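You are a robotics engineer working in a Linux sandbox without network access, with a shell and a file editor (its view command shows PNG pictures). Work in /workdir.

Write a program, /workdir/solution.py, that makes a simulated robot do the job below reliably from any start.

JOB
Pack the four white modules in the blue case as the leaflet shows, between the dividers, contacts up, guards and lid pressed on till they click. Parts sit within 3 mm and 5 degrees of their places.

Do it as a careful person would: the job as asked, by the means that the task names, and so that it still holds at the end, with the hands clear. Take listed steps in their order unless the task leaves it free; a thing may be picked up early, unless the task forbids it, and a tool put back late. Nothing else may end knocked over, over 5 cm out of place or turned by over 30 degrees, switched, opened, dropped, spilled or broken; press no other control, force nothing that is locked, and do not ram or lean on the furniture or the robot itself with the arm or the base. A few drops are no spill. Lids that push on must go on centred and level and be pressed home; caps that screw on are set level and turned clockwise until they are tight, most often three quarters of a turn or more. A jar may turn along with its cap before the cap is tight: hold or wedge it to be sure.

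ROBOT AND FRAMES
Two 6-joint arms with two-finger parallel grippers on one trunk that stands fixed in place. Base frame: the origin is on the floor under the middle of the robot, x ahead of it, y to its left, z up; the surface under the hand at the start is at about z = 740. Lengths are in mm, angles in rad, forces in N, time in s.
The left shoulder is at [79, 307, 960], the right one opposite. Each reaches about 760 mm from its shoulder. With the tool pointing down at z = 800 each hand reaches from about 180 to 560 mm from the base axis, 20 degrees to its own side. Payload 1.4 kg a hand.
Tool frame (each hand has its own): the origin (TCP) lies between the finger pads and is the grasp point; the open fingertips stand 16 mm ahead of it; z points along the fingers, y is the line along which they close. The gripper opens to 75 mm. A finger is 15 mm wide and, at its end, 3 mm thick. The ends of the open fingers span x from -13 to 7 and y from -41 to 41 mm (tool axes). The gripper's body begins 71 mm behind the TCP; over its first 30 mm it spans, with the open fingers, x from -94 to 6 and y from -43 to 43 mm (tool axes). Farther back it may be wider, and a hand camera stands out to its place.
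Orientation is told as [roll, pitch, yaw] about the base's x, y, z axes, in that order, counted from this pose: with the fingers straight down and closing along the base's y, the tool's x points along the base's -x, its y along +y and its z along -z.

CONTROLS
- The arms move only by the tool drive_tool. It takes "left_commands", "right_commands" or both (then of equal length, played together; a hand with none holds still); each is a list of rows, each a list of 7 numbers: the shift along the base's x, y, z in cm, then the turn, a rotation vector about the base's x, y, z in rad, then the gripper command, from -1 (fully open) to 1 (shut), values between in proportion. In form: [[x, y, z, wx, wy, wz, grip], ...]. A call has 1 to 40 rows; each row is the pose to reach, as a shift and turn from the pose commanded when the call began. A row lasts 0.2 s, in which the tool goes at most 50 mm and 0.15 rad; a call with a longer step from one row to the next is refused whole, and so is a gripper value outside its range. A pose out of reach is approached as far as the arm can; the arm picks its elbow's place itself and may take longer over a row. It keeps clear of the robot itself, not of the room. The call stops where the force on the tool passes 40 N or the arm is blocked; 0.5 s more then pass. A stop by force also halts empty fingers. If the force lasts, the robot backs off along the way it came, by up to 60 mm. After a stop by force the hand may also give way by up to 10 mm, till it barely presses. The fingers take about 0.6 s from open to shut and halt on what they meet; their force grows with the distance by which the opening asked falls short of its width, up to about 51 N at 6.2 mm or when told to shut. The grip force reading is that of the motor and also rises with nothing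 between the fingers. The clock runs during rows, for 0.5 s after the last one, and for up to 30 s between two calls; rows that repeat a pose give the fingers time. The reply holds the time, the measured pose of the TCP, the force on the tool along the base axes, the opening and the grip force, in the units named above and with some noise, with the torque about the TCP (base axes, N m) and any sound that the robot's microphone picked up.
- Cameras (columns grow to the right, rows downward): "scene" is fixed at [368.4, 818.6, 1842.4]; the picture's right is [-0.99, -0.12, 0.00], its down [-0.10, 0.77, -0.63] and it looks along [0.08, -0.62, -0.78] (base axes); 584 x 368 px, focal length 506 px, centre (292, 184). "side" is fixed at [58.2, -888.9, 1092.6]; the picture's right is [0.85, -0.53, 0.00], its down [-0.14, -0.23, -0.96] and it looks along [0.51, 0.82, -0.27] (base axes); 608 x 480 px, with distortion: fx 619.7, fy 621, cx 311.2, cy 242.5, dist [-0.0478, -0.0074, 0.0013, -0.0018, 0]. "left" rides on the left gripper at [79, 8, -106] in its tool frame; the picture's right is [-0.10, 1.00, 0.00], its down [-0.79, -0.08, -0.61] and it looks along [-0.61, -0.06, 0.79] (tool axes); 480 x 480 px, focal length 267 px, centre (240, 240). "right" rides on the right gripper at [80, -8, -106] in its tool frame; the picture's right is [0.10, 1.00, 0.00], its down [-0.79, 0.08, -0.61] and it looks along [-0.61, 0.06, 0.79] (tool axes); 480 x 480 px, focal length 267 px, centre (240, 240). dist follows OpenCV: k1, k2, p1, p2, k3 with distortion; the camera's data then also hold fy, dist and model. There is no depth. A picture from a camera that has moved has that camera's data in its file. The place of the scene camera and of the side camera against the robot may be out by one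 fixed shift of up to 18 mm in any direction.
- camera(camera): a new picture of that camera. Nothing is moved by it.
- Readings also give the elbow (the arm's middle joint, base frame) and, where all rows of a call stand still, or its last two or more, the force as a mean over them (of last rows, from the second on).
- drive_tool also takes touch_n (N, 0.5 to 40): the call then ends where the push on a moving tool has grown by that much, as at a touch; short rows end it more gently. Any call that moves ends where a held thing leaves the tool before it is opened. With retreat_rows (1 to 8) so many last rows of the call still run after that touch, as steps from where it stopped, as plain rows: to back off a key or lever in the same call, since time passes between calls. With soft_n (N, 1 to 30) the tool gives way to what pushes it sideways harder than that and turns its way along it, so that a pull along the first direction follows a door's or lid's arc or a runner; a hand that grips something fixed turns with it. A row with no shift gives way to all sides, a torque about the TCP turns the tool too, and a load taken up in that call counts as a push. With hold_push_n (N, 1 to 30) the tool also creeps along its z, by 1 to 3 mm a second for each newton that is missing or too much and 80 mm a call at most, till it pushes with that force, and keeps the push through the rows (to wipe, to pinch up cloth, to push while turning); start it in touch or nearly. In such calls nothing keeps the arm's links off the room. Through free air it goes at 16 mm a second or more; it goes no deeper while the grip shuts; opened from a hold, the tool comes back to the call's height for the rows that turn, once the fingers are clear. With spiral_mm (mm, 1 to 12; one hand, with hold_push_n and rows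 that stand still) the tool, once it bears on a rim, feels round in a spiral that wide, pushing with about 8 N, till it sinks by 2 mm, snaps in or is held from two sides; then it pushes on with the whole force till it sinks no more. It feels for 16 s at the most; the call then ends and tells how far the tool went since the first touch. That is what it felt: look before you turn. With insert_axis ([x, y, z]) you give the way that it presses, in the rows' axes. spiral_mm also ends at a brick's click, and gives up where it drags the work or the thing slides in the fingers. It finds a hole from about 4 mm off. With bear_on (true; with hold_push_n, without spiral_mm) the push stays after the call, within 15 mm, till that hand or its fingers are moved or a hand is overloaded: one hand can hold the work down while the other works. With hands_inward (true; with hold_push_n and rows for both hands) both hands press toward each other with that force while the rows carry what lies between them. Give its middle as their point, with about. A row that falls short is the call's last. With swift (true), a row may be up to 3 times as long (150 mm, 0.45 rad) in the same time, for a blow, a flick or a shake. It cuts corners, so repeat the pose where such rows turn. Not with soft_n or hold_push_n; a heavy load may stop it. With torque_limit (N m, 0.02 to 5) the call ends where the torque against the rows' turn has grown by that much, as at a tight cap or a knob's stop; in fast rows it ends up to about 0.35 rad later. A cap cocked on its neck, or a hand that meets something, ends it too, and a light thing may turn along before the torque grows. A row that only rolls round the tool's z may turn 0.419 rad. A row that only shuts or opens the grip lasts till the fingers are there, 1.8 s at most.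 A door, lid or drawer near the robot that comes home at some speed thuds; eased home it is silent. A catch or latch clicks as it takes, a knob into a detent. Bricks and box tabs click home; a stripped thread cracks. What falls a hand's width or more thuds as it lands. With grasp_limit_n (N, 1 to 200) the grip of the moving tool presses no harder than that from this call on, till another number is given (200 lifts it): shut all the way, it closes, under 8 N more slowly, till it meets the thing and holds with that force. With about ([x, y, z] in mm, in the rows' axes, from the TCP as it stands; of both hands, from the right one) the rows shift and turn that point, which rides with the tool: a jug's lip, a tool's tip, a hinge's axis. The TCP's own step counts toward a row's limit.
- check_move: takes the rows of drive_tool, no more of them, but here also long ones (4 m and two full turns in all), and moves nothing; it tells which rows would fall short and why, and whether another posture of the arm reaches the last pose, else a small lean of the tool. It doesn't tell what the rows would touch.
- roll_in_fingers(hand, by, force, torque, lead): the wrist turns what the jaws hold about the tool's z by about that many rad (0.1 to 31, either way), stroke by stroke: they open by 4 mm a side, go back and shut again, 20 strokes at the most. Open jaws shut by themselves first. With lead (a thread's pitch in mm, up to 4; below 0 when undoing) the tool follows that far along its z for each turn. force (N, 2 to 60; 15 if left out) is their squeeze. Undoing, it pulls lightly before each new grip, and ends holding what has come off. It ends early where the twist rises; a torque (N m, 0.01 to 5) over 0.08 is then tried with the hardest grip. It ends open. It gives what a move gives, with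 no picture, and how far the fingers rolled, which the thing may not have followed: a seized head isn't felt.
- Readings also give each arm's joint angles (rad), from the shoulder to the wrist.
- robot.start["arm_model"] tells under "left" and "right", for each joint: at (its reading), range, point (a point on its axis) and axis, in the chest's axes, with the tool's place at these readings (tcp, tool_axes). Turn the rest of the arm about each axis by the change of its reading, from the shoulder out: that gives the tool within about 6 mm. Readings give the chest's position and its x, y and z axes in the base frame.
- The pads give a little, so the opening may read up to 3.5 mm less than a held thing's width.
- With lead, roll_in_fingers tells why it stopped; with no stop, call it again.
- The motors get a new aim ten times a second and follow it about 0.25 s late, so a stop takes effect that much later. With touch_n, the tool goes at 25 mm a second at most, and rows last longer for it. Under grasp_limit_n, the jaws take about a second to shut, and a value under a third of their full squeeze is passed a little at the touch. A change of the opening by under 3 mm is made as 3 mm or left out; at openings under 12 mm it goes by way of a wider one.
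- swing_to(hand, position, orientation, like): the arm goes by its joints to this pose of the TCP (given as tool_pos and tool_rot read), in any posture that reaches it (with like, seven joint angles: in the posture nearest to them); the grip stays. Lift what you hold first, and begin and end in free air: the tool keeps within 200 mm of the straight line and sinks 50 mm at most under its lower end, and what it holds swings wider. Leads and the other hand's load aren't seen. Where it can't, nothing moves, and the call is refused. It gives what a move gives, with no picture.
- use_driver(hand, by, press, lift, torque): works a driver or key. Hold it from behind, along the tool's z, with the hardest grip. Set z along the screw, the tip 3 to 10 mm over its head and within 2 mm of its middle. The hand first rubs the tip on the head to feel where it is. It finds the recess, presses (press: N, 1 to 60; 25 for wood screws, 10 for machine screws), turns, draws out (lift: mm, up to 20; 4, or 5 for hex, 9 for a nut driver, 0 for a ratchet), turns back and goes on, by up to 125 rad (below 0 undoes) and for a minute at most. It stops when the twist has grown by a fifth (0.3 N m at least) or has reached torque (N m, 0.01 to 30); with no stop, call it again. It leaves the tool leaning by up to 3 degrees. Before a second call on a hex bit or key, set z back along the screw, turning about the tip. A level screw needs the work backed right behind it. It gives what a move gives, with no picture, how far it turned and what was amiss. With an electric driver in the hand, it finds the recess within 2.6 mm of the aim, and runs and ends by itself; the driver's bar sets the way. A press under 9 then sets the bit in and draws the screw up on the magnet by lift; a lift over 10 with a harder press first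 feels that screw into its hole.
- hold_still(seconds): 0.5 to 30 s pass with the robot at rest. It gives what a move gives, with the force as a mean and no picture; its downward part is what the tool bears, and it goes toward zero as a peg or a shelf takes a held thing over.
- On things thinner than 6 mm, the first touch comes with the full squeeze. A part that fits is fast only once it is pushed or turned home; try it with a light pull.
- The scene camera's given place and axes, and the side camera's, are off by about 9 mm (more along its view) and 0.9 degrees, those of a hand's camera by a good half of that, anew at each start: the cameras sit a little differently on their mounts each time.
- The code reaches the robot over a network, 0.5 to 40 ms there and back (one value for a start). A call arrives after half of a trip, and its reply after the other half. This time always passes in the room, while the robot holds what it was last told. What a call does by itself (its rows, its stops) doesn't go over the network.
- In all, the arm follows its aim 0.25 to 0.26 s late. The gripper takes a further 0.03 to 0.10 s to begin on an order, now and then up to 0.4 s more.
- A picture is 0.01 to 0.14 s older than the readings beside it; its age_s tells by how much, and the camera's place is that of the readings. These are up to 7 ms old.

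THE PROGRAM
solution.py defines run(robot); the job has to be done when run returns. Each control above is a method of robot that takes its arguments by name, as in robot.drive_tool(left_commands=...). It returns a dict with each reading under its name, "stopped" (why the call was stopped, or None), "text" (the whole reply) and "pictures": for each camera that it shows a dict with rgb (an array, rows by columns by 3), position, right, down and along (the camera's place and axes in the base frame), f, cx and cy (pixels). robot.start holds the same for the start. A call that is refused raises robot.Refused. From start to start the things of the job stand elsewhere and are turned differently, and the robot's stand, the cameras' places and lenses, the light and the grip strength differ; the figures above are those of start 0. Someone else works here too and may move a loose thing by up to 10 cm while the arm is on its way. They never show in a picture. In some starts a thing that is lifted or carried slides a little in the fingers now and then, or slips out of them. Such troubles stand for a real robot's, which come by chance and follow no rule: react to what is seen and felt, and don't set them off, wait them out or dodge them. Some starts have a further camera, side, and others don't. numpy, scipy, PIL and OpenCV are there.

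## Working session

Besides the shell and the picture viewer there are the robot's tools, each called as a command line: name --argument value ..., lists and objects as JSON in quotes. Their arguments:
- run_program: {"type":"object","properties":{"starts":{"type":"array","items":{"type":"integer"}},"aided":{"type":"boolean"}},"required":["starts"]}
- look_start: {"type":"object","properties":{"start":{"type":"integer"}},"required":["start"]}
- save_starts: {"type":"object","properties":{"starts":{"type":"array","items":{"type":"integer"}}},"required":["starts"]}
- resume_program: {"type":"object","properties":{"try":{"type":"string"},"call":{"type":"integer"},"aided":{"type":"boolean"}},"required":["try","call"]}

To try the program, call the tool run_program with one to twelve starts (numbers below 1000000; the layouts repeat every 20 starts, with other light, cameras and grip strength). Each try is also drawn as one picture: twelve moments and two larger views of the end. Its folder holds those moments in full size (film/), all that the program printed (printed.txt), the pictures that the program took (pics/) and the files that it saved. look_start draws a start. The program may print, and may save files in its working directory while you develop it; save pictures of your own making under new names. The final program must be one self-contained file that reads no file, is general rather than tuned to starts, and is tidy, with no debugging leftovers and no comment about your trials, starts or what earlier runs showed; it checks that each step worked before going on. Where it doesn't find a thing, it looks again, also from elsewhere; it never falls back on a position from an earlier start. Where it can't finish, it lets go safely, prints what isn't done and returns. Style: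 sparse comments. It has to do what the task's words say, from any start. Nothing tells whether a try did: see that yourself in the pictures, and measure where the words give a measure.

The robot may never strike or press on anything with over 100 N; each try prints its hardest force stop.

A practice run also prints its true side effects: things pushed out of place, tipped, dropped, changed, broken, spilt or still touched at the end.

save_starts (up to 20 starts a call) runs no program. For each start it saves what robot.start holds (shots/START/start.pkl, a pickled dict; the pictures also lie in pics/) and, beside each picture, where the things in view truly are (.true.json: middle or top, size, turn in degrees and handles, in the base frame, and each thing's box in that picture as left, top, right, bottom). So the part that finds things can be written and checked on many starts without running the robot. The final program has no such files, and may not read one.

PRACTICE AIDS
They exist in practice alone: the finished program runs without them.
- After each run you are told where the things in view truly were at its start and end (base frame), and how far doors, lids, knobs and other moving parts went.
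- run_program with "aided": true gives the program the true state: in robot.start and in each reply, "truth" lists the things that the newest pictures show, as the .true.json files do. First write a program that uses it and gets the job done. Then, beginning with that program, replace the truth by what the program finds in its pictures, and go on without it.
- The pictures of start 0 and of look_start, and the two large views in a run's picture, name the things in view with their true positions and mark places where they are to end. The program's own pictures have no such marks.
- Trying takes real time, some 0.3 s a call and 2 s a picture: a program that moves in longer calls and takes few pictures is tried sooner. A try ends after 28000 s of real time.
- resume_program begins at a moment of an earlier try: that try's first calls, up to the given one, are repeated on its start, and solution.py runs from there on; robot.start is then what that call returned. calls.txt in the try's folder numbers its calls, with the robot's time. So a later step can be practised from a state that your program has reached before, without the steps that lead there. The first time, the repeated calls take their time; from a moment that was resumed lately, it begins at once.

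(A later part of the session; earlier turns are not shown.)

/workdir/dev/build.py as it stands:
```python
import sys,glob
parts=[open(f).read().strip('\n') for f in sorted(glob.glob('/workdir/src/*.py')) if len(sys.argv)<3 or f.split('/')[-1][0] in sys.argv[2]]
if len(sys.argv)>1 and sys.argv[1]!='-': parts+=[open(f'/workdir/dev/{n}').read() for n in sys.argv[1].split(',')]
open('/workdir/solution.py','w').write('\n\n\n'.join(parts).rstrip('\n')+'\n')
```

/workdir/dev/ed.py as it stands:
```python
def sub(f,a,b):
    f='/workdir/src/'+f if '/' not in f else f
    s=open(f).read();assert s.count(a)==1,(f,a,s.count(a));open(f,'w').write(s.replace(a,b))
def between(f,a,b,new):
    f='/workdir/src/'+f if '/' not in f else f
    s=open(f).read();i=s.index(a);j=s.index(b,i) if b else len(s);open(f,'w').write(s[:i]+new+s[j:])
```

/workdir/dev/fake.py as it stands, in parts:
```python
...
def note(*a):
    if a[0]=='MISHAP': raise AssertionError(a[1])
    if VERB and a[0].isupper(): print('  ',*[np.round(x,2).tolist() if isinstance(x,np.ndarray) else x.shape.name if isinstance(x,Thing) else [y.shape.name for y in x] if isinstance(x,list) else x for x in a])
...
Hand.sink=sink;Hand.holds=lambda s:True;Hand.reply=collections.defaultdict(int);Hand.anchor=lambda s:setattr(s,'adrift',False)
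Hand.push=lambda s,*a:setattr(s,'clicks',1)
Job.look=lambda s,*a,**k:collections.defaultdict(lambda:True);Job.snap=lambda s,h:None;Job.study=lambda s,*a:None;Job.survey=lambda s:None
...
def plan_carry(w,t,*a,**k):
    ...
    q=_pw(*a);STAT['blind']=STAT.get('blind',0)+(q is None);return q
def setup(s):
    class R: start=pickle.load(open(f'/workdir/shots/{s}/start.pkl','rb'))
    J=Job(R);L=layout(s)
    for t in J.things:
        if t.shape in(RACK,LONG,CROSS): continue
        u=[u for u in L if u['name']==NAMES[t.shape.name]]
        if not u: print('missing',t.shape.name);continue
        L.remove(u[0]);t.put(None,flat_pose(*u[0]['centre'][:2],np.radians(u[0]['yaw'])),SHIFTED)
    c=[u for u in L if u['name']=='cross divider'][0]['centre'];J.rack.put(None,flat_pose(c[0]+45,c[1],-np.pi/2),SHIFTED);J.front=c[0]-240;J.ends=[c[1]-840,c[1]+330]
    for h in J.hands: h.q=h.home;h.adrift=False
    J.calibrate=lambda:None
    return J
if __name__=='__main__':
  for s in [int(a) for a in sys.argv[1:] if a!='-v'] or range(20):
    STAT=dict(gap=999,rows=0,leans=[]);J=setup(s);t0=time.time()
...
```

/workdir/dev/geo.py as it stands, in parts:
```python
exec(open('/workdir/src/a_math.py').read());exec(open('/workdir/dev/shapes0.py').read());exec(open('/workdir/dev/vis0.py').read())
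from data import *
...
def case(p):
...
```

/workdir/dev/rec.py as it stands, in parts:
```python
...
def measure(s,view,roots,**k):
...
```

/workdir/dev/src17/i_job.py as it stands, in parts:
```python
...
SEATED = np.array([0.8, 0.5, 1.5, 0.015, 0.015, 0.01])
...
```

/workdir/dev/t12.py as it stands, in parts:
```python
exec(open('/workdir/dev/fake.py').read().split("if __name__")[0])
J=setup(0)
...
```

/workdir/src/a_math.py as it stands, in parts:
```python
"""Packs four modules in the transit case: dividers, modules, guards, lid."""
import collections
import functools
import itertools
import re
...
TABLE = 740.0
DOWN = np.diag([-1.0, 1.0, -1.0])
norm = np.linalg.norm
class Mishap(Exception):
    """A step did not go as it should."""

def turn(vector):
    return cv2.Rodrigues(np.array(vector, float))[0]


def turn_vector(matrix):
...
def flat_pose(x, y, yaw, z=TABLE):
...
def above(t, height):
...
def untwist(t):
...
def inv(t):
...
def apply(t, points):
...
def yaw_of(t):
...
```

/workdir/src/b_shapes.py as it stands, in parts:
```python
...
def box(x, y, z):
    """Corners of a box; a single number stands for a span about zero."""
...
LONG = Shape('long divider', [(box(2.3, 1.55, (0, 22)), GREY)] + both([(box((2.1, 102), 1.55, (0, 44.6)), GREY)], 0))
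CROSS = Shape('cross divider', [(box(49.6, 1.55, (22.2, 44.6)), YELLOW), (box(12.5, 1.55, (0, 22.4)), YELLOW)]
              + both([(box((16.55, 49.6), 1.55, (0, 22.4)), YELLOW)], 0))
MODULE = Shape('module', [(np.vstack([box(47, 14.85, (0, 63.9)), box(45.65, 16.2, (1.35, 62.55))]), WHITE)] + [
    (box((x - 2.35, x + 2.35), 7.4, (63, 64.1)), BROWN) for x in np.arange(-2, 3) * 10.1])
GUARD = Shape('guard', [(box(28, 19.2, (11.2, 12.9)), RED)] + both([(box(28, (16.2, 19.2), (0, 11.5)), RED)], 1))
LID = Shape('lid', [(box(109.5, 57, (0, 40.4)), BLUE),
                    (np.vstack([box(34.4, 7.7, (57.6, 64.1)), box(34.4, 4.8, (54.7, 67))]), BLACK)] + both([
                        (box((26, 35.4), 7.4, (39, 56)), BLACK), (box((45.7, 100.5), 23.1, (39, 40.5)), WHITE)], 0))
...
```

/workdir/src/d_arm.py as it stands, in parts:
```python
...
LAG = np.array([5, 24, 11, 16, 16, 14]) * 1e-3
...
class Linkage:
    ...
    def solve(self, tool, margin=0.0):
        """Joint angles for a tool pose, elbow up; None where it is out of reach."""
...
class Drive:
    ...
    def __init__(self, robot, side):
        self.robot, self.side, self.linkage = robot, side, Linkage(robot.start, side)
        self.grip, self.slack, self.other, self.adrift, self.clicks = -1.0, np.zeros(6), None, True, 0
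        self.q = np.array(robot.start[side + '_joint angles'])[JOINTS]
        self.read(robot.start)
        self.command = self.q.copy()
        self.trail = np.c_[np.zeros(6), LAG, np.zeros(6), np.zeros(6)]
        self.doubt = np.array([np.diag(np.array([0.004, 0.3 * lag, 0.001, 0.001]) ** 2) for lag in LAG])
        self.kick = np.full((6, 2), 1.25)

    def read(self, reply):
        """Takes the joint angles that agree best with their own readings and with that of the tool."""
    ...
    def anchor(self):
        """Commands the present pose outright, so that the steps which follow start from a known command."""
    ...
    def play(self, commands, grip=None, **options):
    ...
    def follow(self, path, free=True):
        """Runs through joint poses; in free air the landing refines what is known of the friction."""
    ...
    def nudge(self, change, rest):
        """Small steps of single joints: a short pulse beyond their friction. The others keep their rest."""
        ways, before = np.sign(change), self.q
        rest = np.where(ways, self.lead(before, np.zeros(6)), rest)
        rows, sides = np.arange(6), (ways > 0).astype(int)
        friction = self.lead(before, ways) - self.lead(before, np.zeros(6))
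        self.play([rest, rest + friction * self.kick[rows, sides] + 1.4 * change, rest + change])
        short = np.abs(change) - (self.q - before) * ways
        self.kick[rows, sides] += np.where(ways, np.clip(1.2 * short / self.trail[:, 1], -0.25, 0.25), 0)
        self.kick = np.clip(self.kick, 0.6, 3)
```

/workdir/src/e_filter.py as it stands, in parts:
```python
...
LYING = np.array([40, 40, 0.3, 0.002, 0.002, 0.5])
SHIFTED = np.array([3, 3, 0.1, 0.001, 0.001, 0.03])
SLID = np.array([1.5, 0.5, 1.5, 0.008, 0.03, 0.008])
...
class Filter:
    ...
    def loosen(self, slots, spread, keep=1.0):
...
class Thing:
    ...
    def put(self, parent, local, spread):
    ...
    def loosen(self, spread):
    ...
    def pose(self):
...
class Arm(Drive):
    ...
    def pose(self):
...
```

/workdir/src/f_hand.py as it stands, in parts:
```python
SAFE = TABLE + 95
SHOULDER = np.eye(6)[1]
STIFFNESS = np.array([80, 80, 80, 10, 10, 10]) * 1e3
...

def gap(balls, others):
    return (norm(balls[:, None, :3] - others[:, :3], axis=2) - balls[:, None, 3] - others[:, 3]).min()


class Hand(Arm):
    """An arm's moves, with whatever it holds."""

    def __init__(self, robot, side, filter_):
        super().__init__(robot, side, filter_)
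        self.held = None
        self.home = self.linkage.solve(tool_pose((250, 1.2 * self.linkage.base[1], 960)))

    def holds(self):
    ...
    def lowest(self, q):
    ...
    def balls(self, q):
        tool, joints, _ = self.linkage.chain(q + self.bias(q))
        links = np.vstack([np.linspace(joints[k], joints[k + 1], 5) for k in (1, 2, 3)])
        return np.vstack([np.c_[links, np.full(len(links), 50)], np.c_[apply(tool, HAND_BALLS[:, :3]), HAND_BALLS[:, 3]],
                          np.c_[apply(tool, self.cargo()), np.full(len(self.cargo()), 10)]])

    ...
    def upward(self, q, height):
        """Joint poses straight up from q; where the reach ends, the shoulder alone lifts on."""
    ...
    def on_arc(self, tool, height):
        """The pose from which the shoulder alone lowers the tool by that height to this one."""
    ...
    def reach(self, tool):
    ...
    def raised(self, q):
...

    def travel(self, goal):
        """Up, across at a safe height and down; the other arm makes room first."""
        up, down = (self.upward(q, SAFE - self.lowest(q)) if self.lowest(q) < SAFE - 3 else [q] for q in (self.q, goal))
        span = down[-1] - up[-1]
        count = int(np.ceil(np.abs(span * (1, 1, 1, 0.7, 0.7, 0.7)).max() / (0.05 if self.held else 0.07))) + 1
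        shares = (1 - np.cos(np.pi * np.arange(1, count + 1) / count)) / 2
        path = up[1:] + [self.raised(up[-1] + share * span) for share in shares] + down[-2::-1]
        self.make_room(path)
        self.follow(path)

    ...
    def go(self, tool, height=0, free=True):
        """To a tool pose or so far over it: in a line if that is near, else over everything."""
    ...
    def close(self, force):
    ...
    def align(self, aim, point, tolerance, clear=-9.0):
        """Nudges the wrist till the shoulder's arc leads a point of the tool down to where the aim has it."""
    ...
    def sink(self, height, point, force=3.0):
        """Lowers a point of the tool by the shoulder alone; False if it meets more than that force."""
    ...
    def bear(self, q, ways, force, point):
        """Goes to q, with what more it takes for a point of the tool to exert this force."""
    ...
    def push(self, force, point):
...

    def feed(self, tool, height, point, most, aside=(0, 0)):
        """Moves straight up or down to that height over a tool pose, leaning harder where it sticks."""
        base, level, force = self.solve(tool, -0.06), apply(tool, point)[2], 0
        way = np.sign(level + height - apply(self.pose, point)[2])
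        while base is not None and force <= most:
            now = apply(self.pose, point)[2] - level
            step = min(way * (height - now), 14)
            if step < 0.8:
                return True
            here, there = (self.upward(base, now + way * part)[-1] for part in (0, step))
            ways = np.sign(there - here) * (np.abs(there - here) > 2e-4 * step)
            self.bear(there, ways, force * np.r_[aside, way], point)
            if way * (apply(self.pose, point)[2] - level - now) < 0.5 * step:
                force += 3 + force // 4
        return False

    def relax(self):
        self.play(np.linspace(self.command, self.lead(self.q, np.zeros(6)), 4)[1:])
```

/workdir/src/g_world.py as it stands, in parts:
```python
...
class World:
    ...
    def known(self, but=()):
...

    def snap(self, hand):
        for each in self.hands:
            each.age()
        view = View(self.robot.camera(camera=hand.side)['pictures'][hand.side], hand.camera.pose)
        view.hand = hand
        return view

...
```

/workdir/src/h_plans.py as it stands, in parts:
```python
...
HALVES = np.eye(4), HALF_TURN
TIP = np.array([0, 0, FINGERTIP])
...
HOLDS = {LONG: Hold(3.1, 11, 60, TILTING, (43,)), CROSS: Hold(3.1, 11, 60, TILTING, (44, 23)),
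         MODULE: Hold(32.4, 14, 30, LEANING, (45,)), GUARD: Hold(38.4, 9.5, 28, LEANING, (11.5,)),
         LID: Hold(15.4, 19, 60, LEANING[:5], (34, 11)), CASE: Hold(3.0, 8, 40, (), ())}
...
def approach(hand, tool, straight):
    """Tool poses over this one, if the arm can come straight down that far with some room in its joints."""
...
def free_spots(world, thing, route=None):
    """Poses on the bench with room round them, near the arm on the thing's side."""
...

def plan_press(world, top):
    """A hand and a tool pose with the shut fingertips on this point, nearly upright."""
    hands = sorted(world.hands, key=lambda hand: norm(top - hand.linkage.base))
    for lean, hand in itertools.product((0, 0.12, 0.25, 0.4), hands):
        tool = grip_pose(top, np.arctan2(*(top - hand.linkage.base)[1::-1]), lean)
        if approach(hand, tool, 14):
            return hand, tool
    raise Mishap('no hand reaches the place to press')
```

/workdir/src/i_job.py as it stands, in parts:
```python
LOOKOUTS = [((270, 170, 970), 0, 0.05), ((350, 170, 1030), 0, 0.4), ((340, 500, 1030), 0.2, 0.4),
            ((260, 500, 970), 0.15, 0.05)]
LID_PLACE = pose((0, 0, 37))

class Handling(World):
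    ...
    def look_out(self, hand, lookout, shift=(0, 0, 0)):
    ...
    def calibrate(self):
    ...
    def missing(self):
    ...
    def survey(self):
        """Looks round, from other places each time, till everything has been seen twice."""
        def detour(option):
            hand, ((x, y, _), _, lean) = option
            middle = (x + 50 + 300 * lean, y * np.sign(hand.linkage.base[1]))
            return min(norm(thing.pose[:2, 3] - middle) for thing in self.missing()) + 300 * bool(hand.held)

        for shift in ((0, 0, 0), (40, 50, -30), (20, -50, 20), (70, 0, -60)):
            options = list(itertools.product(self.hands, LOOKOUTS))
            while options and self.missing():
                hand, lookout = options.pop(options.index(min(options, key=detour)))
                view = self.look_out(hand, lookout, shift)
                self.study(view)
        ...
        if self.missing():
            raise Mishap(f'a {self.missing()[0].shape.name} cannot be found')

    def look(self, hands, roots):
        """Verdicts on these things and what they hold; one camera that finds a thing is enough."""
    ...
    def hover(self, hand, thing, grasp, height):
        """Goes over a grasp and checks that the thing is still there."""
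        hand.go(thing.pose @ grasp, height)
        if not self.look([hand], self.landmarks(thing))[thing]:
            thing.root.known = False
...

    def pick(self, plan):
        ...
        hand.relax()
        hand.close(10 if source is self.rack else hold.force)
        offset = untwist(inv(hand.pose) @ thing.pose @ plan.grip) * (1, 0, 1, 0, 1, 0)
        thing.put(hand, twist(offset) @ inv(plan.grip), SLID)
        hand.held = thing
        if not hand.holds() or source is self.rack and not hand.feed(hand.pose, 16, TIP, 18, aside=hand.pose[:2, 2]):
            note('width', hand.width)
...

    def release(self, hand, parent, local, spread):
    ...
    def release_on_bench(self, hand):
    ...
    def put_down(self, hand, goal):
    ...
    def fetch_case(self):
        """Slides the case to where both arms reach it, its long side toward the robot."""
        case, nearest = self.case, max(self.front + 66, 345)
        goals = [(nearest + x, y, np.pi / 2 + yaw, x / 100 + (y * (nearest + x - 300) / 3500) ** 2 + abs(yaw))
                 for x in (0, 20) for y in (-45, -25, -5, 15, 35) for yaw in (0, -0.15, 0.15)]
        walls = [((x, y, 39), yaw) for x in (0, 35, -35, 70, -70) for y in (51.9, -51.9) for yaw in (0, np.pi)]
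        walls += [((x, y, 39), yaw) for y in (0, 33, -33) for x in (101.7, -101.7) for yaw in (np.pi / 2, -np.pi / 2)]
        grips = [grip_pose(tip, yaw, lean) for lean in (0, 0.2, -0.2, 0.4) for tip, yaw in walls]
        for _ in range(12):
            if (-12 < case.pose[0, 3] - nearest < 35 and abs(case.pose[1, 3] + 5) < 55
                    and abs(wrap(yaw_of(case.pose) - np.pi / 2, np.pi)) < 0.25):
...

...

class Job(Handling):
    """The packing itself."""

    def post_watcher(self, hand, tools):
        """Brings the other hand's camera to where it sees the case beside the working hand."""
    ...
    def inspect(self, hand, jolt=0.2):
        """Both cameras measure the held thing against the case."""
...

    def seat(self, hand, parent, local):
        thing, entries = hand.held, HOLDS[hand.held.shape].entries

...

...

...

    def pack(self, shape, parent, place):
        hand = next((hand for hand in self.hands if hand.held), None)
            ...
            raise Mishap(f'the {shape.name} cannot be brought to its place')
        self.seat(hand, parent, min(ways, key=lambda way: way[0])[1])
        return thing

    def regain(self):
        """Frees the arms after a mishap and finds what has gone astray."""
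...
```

View /workdir/view/lay.png

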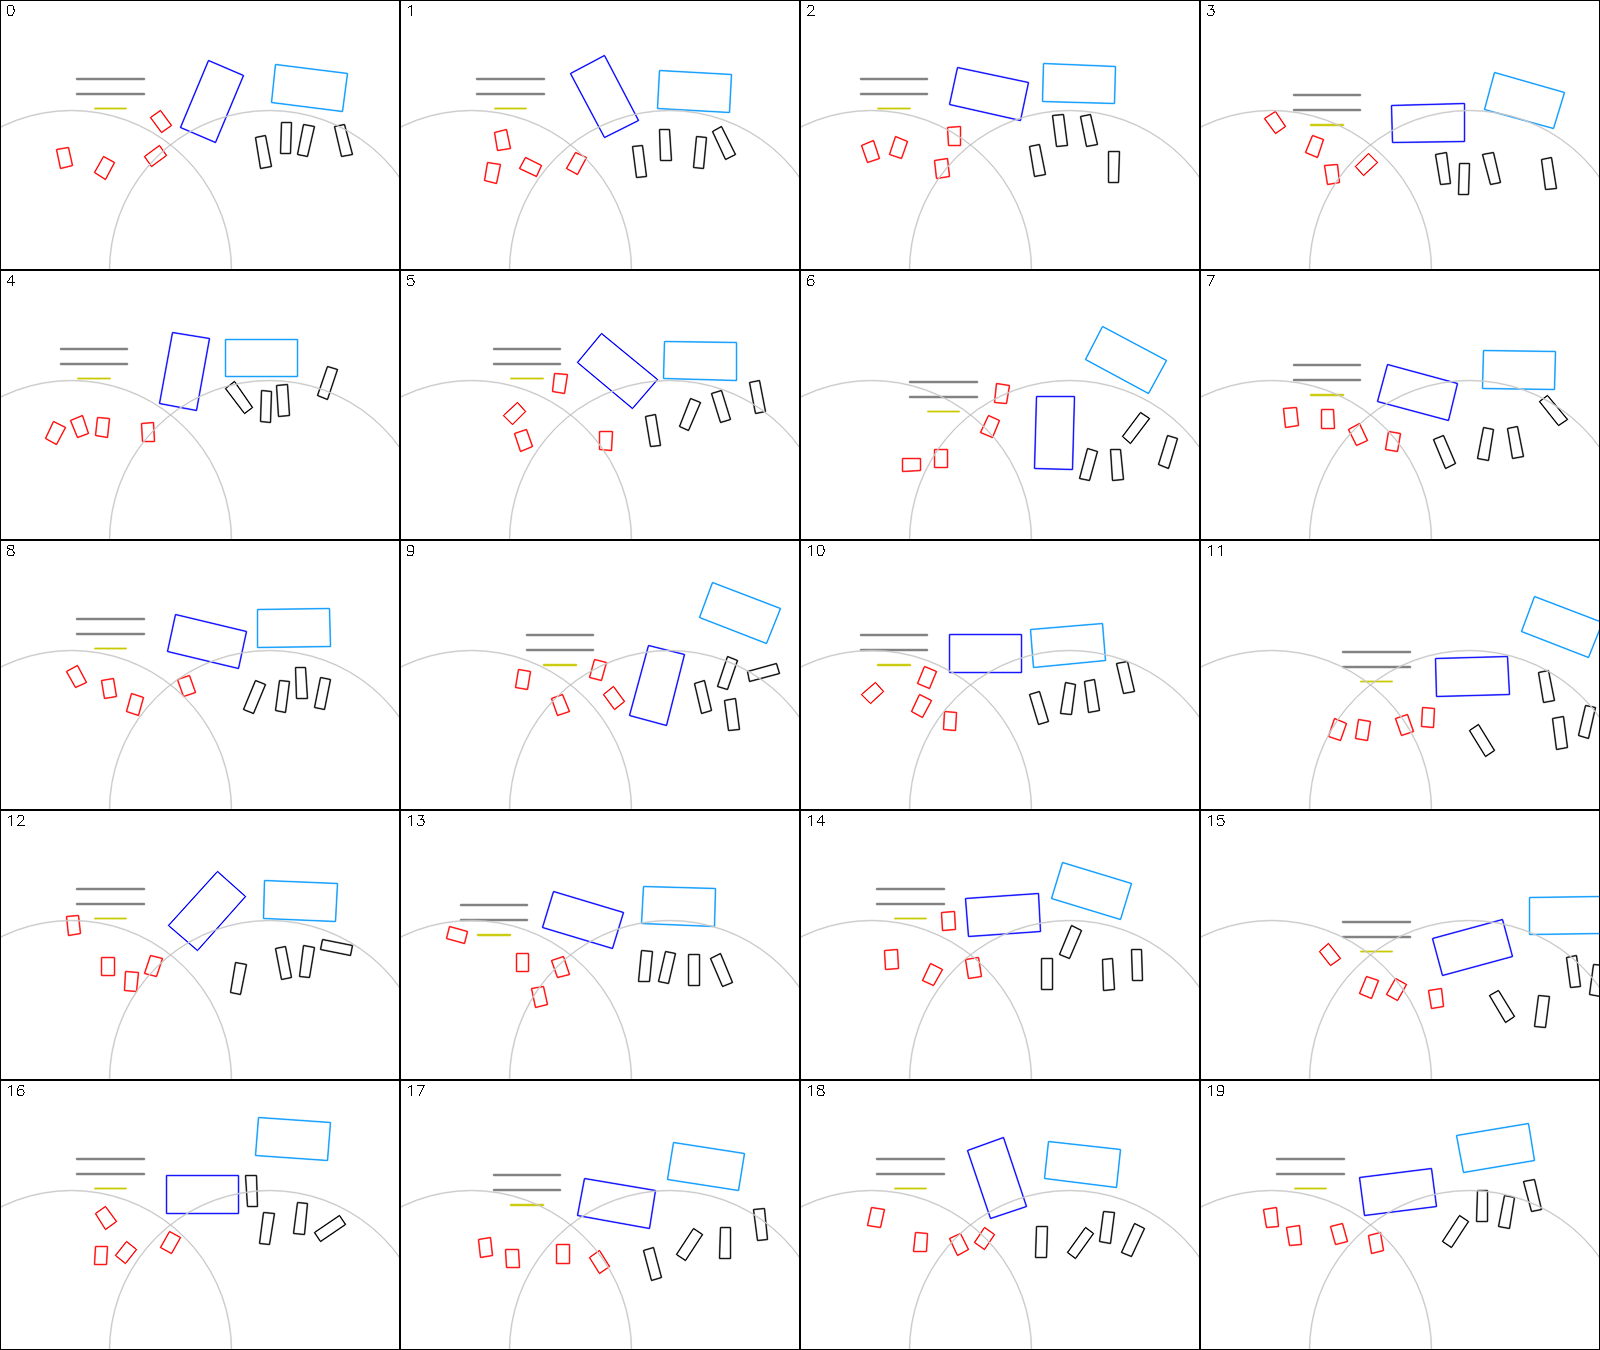

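```bash
cd /workdir; cp -r src dev/src19; cat > /tmp/e1.py <<'E'
exec(open('/workdir/dev/ed.py').read())
# nudges
sub('d_arm.py',"self.kick = np.full((6, 2), 1.25)","self.kick = np.zeros((6, 2))")
between('d_arm.py',"        self.play([rest, rest + friction * self.kick",None,
'''        self.play([rest, rest + 1.25 * friction + ways * self.kick[rows, sides] + 1.4 * change, rest + change])
        short = np.abs(change) - (self.q - before) * ways
        self.kick[rows, sides] += np.where(ways, np.clip(1.2 * short, -0.25 * LAG, 0.3 * LAG), 0)
        self.kick = np.clip(self.kick, -0.7 * LAG[:, None], 2.5 * LAG[:, None])
''')
# arm clearance
between('f_hand.py',"def gap(","class Hand",'''def gap(balls, others):
    """Least room between two sets of balls; the arms' links have to keep further apart than the rest."""
    room = norm(balls[:, None, :3] - others[:, :3], axis=2) - balls[:, None, 3] - others[:, 3]
    return (room - 75 * np.outer(balls[:, 3] == LINK, others[:, 3] == LINK)).min()


''')
sub('f_hand.py',"SHOULDER = np","LINK = 50\nSHOULDER = np")
sub('f_hand.py',"np.full(len(links), 50)","np.full(len(links), LINK)")
between('f_hand.py',"    def travel(","    def go(",'''    def route(self, goal):
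        """Up, across at a safe height and down."""
        up, down = (self.upward(q, SAFE - self.lowest(q)) if self.lowest(q) < SAFE - 3 else [q] for q in (self.q, goal))
        span = down[-1] - up[-1]
        count = int(np.ceil(np.abs(span * (1, 1, 1, 0.7, 0.7, 0.7)).max() / (0.05 if self.held else 0.07))) + 1
        shares = (1 - np.cos(np.pi * np.arange(1, count + 1) / count)) / 2
        return up[1:] + [self.raised(up[-1] + share * span) for share in shares] + down[-2::-1]

    def travel(self, goal):
        path = self.route(goal)
        self.make_room(path)
        self.follow(path)

    def make_room(self, path):
        other = self.other
        balls = other.balls(other.q)
        if np.abs(other.q - other.home).max() > 0.2 and min(gap(self.balls(q), balls) for q in path) < 10:
            other.follow(other.route(other.home))

''')
between('f_hand.py',"    def feed(","    def relax",'''    def feed(self, tool, height, point, forces):
        """Moves straight up or down to that height over a tool pose, trying the next force wherever it sticks."""
        base, level, forces = self.solve(tool, -0.06), apply(tool, point)[2], list(forces)
        way = np.sign(level + height - apply(self.pose, point)[2])
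        while base is not None:
            now = apply(self.pose, point)[2] - level
            step = min(way * (height - now), 14)
            if step < 0.8 or not forces:
                return step < 0.8
            here, there = (self.upward(base, now + way * part)[-1] for part in (0, step))
            self.bear(there, np.sign(there - here) * (np.abs(there - here) > 2e-4 * step), forces[0], point)
            if way * (apply(self.pose, point)[2] - level - now) < 0.5 * step:
                forces.pop(0)
        return False

    def draw_out(self):
        """Lifts a plate from its slot, rocking it against the cant that tilted fingers give it."""
        across = self.held.pose[:3, 1]
        cant = across @ self.pose[:3, 2]
        aside = across * np.sign(cant) * min(1, abs(cant) / 0.1)
        rocking = [rock * aside + (0, 0, pull) for pull in (0, 1.5, 3) for rock in (2, 3.2, 0.8)]
        return self.feed(self.pose, 16, TIP, rocking)

''')
sub('i_job.py',"hand.close(10 if source is self.rack else hold.force)","hand.close(6 if source is self.rack else hold.force)")
sub('i_job.py',"not hand.feed(hand.pose, 16, TIP, 18, aside=hand.pose[:2, 2])","not hand.draw_out()")
sub('i_job.py',"        hand.held = thing\n","        hand.held, hand.clicks = thing, 0\n")
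sub('i_job.py',"""        hand.go(thing.pose @ grasp, height)
""","""        hand.make_room([hand.reach(thing.pose @ grasp)])
        hand.go(thing.pose @ grasp, height)
""")
# case goals
between('i_job.py',"        case, nearest = self.case","        walls = [",'''        case, nearest = self.case, max(self.front + 66, 345)
        goals = [(x, y, np.pi / 2 + yaw, max(x - nearest, 20 * (nearest - x)) / 100 + (y * (x - 300) / 3500) ** 2 + abs(yaw))
                 for x in nearest + np.array([-16, -8, 0, 20]) if x > self.front + 60
                 for y in (-45, -25, -5, 15, 35) for yaw in (0, -0.15, 0.15)]
''')
sub('i_job.py',"if (-12 < case.pose[0, 3] - nearest < 35 and","if (max(nearest - 26, self.front + 54) < case.pose[0, 3] < nearest + 35 and")
between('h_plans.py',"def plan_press",None,"")
E
python3 /tmp/e1.py; bash dev/n.sh 019_start40 555 570 | cut -c1-120; python3 dev/sh.py 019_start40 565 566 713 714 -s 1.2
```

```text
558 down [-2.2 -0.5 0.4 -0.9 3.3 -0.9]
559 push 5 [-2.7 -0.5 0.1 0.7 4.3 -0.9] [2.2 -2.8 10.9]
560 push 10 [-2.7 -0.6 -0.5 1.7 2.9 -1.2] [1.9 -2.4 13.7]
561 push 15 [-2.9 -0.8 -1.8 3.6 0.4 -1.2] [-1.1 1.9 17.5]
562 push 20 [-4.2 -1.7 -4.1 1.6 3.2 -1.2] [1.1 -2.3 24.1]
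563 push 25 [-4.4 -1.9 -7.1 3.2 1.1 -1.3] [0.7 -0.6 27.2]
564 push 30 [-5.3 -2.6 -17.5 -0.4 6.1 -1.3] [0.3 -2.4 30.1]
566 MISHAP the guard is not seen in the fingers
569 hover [-4.6 -0.6 43.3 3.4 9.1 -3.3]
565 left ca27/29 cr10/14 lo22/28 lo23/27 mo12/17 mo45/62 mo6/12 mo29/30 gu64/64 gu1/12
566 right gu0/13
713 left ca67/113 lo2/4 lo9/25 mo0/1 mo1/5 mo15/20 mo17/41 gu1/17 gu35/48 gu10/14
714 right 
```

View /workdir/view/a.png

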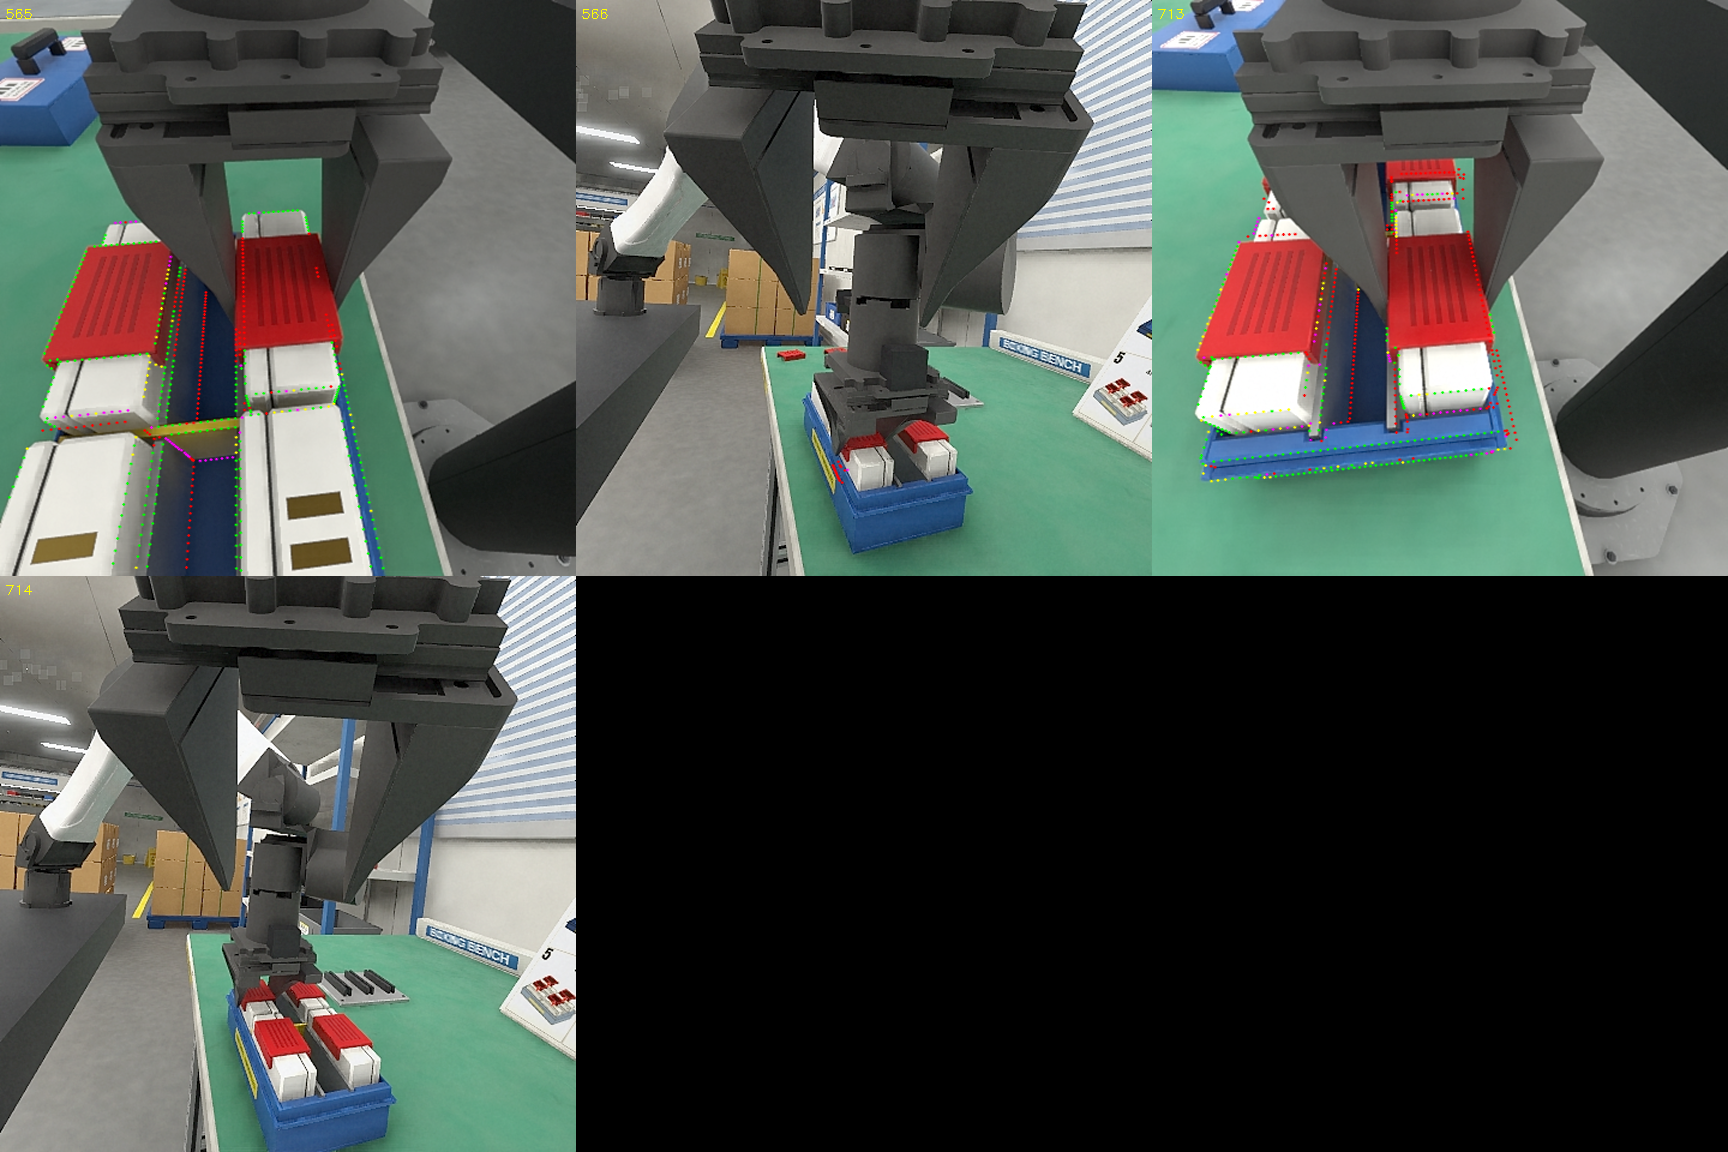

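```bash
cd /workdir; cat > /tmp/e2.py <<'E'
exec(open('/workdir/dev/ed.py').read())
sub('f_hand.py',"for pull in (0, 1.5, 3) for rock in (2, 3.2, 0.8)]","for pull in (0, 0.7, 1.5) for rock in (2.5, 3.8, 1.2)]")
sub('i_job.py',"hand.close(6 if source","hand.close(8 if source")
between('i_job.py',"    def seat(self","    def pack(self",'''    def enter(self, fitting, entry, free):
        """Lines the part up just over an opening and lowers it in."""
        hand = fitting.hand
        for _ in range(4):
            hand.go(hand.on_arc(fitting.aim(entry), 6), free=free)
            hand.align(fitting.aim(entry), fitting.foot, 1.0, clear=3)
            for _ in range(3):
                self.inspect(hand)
                before = hand.held.pose
                note('near', fitting.error())
                hand.align(fitting.aim(entry), fitting.foot, 0.5, clear=2)
                if norm(hand.held.pose[:2, 3] - before[:2, 3]) < 1.5:
                    break
            hand.sink(fitting.seat[2, 3] + entry + 2.5, fitting.foot)
            hand.align(fitting.aim(entry), fitting.foot, 0.5, clear=0)
            note('aligned', fitting.error())
            hand.sink(fitting.seat[2, 3] + entry - 6, fitting.foot)
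            self.inspect(hand, 1)
            note('in', fitting.height() < entry - 2, fitting.error())
            if fitting.height() < entry - 2:
                return
        raise Mishap(f'the {hand.held.shape.name} does not go in')

    def press(self, fitting):
        """Pushes harder and harder till the part is home."""
        hand, shape = fitting.hand, fitting.thing.shape
        for force in (5, 10, 15, 20, 24, 28) if shape in CLICKING else (5, 10, 15):
            if force > 20:
                hand.close(max(HOLDS[shape].force, 40))
            hand.push(force, apply(fitting.thing.local, (0, 0, shape.height)))
            note('push', force, fitting.error(), hand.reply[hand.side + '_force'])
            if hand.clicks if shape in CLICKING else fitting.height() < 1:
                return True
        hand.relax()
        self.inspect(hand, 2)
        note('pressed', fitting.error())
        return shape not in CLICKING and fitting.error()[2] < 5

    def insert(self, fitting):
        hand, shape = fitting.hand, fitting.thing.shape
        entries = HOLDS[shape].entries
        hand.go(fitting.aim(entries[0]), 22)
        self.post_watcher(hand, [fitting.aim(0)])
        self.inspect(hand, 1)
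        note('hover', fitting.error())
        if shape is GUARD:
            # Nothing guides a guard along its module, and it drifts on the shoulder's arc.
            fitting.lead = apply(inv(fitting.seat) @ hand.on_arc(fitting.aim(0), 3), fitting.foot)[0]
        for _ in range(3):
            for entry in entries:
                self.enter(fitting, entry, free=entry == entries[0])
            lead, fitting.lead = fitting.lead, 0
            hand.feed(fitting.aim(0), 0, fitting.foot, [(0, 0, -force) for force in (0, 3, 6, 10)])
            note('down', lead, fitting.error())
            offset = fitting.error()[0] * (shape is GUARD)
            if fitting.clicked() or abs(offset) < 1.9 and self.press(fitting):
                return
            fitting.lead = lead - 0.6 * offset
            hand.relax()
            hand.rise(entries[0] + 5)
        raise Mishap(f'the {shape.name} does not go home')

    def seat(self, fitting):
        hand, thing = fitting.hand, fitting.thing
        if not fitting.clicked():
            self.insert(fitting)
        note('pushed', hand.clicks, fitting.error())
        self.release(hand, fitting.parent, fitting.local, SEATED)
        for rise in (40, 0):
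            self.case.loosen(SHIFTED)
            verdict = self.look([hand, hand.other], [self.case])[thing]
            note('seated', verdict, fitting.error())
            if verdict:
                return
            thing.loosen(SEATED)
            hand.rise(rise)
        self.lose(thing)
        raise Mishap(f'the {thing.shape.name} does not sit in its place')

''')
sub('i_job.py',"self.seat(hand, parent, min(ways, key=lambda way: way[0])[1])","self.seat(Fitting(hand, parent, min(ways, key=lambda way: way[0])[1]))")
sub('i_job.py',"class Job(Handling):",'''class Fitting:
    """A held part and its seat; lead is an allowance along the part for what it will drift."""

    def __init__(self, hand, parent, local):
        self.hand, self.thing, self.parent, self.local, self.lead = hand, hand.held, parent, local, 0.0

    @property
    def seat(self):
        return self.parent.pose @ self.local

    @property
    def foot(self):
        return self.thing.local[:3, 3]

    def aim(self, height):
        return self.seat @ pose((self.lead, 0, height)) @ inv(self.thing.local)

    def error(self):
        return untwist(inv(self.seat) @ self.thing.pose) * [1, 1, 1, 1e3, 1e3, 1e3]

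    def height(self):
        return apply(inv(self.seat) @ self.thing.pose, self.thing.shape.box[::2])[:, 2].max()

    def clicked(self):
        return self.thing.shape in CLICKING and self.hand.clicks > 0


class Job(Handling):''')
sub('i_job.py',"LID_PLACE = pose((0, 0, 37))","CLICKING = GUARD, LID")
between('i_job.py',"    def regain(self",None,'''    def regain(self, thorough):
        """Frees the arms after a mishap and finds what has gone astray."""
        for hand in sorted(self.hands, key=lambda hand: hand.adrift):
            if hand.held and not hand.holds():
                note('DROPPED', hand.held, hand.held.pose[:3, 3])
                self.lose(hand.held)
                hand.held = None
            elif hand.held is self.case:
                self.release_on_bench(hand)
            fast = hand.held and hand.held.shape in CLICKING and hand.clicks
            if hand.adrift and not fast:
                hand.rise(25)
                hand.anchor()
            if thorough and not hand.held:
                hand.travel(hand.home)
        self.survey()

    def attempt(self, step, *details):
        for count in range(7):
            try:
                self.regain(thorough=count > 1)
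                return step(*details)
            except Mishap as mishap:
                note('MISHAP', mishap)
                if count == 6 or isinstance(mishap, Lost):
                    raise

    def let_go(self, hand):
        """Sets down what a hand still holds, and clears it away."""
        if hand.held is self.case or hand.held and hand.clicks:
            self.release_on_bench(hand)
        elif hand.held:
            spots = [spot for spot in free_spots(self, hand.held) if approach(hand, spot @ inv(hand.held.local), 20)]
            if spots:
                self.put_down(hand, spots[0])
            else:
                hand.sink(TABLE, hand.held.local[:3, 3])
                self.release_on_bench(hand)
        hand.travel(hand.home)

    def work(self):
        stages = [(LONG, pose((0, y, 4.5))) for y in (14.4, -14.4)] + [(CROSS, flat_pose(0, 0, np.pi / 2, 4.5))]
        stages += [(MODULE, pose((x, y, 3))) for x in (49.5, -49.5) for y in (33.2, -33.2)]
        stages += [(GUARD, pose((0, 0, 52.7)))] * 4 + [(LID, pose((0, 0, 37)))]
        bare = []
        try:
            self.calibrate()
            self.attempt(self.fetch_case)
            while stages:
                shape, place = stages[0]
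                thing = self.attempt(self.pack, shape, bare.pop(0) if shape is GUARD else self.case, place)
                bare += [thing] * (shape is MODULE)
                stages.pop(0)
        except Mishap as mishap:
            left = collections.Counter(shape.name for shape, _ in stages)
            print(f'Stopped: {mishap}. Not packed:', ', '.join(f'{count} x {name}' for name, count in left.items()))
        else:
            print('The case is packed and its lid has clicked.')
        for hand in sorted(self.hands, key=lambda hand: bool(hand.held)) * 2:
            with contextlib.suppress(Mishap):
                self.let_go(hand)


def run(robot):
    Job(robot).work()
''')
sub('a_math.py',"import collections\n","import collections\nimport contextlib\n")
sub('a_math.py','''def turn(vector)''','''class Lost(Mishap):
    """A thing is nowhere to be seen."""


def turn(vector)''')
sub('i_job.py',"raise Mishap(f'a {self.missing()[0].shape.name} cannot be found')","raise Lost(f'a {self.missing()[0].shape.name} cannot be found')")
sub('g_world.py',"    def snap(self",'''    def lose(self, thing):
        thing.put(None, flat_pose(*thing.pose[:2, 3], yaw_of(thing.pose)), LYING)
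        thing.known = False

    def snap(self''')
E
python3 /tmp/e2.py; python3 - <<'E'
exec(open('/workdir/dev/ed.py').read())
f='/workdir/dev/fake.py'
sub(f,"Hand.push=","Hand.draw_out=lambda s:(s.rise(16),True)[1];Hand.push=")
sub(f,"    for h in J.hands: h.q=h.home","""    if '-r' in sys.argv:
        g=np.random.default_rng();W=pose((*g.normal(0,7,2),0),turn((0,0,g.normal(0,.02))))
        for t in J.things:
            if t.parent is None: t.local=W@t.local@flat_pose(*g.normal(0,2,2),g.normal(0,.02),0)
        J.front+=W[0,3]+g.normal(0,3)
    for h in J.hands: h.q=h.home""")
sub(f,"if a!='-v']","if a[0]!='-']")
sub(f,"    if a[0]=='MISHAP'","    if a[0]=='down': return\n    if a[0]=='MISHAP'")
sub(f,"def setup(s):","print=(lambda p:lambda *a,**k:None if str(a[0]).startswith('The case') else p(*a,**k))(print)\ndef setup(s):")
E
cd /workdir; (python3 dev/fake.py -r > /tmp/f1.txt 2>&1 &) ; python3 dev/fake.py -r > /tmp/f2.txt 2>&1; sleep 5; cut -c1-110 /tmp/f1.txt; grep -v " ok " /tmp/f2.txt
```

```text
0 ok gap 15 aside 1 drag 2 blind 0 6s lL0/8 lL0/14 mR8/0 gL8/0 gL16/0
1 ok gap 14 aside 2 drag 2 blind 0 6s lL0/8 lL8/14 mR8/0 gL8/0
2 ok gap 16 aside 2 drag 2 blind 0 7s lL0/11 mR8/0 gL8/0
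3 ok gap 15 aside 3 drag 2 blind 0 6s lL8/8 gL8/0
4 ok gap 13 aside 1 drag 2 blind 0 5s lL0/4 lL0/14 mR8/0 mR8/0 gL8/0
5 ok gap 15 aside 2 drag 2 blind 0 6s gL16/4 lL0/4 lL0/11 mR8/0 mR16/0 gL16/0
6 ok gap 14 aside 2 drag 2 blind 0 6s gL8/0 gR8/0
7 ok gap 11 aside 3 drag 2 blind 0 7s lL0/4 gL8/0
8 ok gap 15 aside 2 drag 2 blind 0 6s gL8/0 lL0/4 lL0/14 mR8/0 gL8/0
9 ok gap 15 aside 2 drag 2 blind 0 6s gL0/8 lL8/4 lL8/14 cL8/4 mR8/0 gL8/0
10 ok gap 10 aside 2 drag 1 blind 0 6s lL0/8 gL8/0 gL8/0
11 ok gap 17 aside 5 drag 2 blind 0 9s gL24/0 lR8/0 lR24/0 gL8/0
12 ok gap 14 aside 2 drag 2 blind 0 6s lL0/4 lL0/14 mR8/0 gL8/0
13 ok gap 13 aside 3 drag 2 blind 0 8s lL0/8
14 ok gap 11 aside 2 drag 2 blind 0 7s lL0/8 lL0/17 mR8/0 gL16/0 gL16/0
15 ok gap -10 aside 4 drag 2 blind 0 9s gL16/4 lR8/0 lR16/4 mR8/0
16 ok gap 15 aside 2 drag 2 blind 0 7s lL0/4 lL8/11 mR8/0 gL8/0
17 ok gap 13 aside 2 drag 2 blind 0 8s lL0/4
18 ok gap 15 aside 2 drag 2 blind 0 7s lL0/4 lL0/14 mR8/0 gL16/0
19 ok gap 14 aside 2 drag 2 blind 0 6s lL0/8 lL8/14 mR8/0 mR8/0 gL8/0
```

```bash
cd /workdir; (for i in 1 2 3 4 5 6; do python3 dev/fake.py -r 6 9 11 15 3 7 16 17 13 10; done > /tmp/f1.txt 2>&1 &); cat > dev/x3.py <<'E'
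_bear=Hand.bear
def bear(s,q,w,f,p):
    z=s.pose[:3,3];_bear(s,q,w,f,p);note('bear',f,s.pose[:3,3]-z,s.reply[s.side+'_force'],s.width)
Hand.bear=bear
def work(s):
    s.calibrate();s.attempt(s.fetch_case);g=np.random.default_rng(int(s.case.pose[0,3]*1000))
    for shape,place in[(LONG,pose((0,14,4.5)))]*2+[(CROSS,flat_pose(0,0,np.pi/2,4.5))]+[(MODULE,pose((49,33,3)))]*2+[(GUARD,pose((49,33,55)))]:
      try:
        things=[t for t in s.known() if t.shape is shape and t.parent in(None,s.rack)]
        plan=plan_carry(s,things,[s.case.pose@place@h for h in HALVES],HOLDS[shape].slants)
        note('PACK',shape.name,plan.hand.side,plan.thing.pose[:3,3],turn_vector(plan.grasp[:3,:3]@DOWN))
        s.attempt(s.pick,plan);h=plan.hand;t=h.held
        path=h.route(h.reach(above(plan.goal,80)@inv(t.local)));h.make_room(path)
        k=int(len(path)*(g.uniform(.4,.65) if shape is LONG and len(things)==2 else g.uniform(.1,.75)))+1
        h.follow(path[:k]);t.loosen(SLID);v=s.look([h],[t]);note('DROP',shape.name,v[t],t.pose[:3,3],untwist(t.local@plan.grip))
        h.held=None;s.things.remove(t);h.grip=-.5;h.follow(path[k:])
      except Mishap as m: note('MISHAP',m)
    for h in s.hands:
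        for l in LOOKOUTS: s.measure(s.look_out(h,l),[t for t in s.known() if t.root is t])
        h.travel(h.home)
Job.work=work
E
python3 dev/build.py x3.py,rec.py
```

```text
(no output)
```

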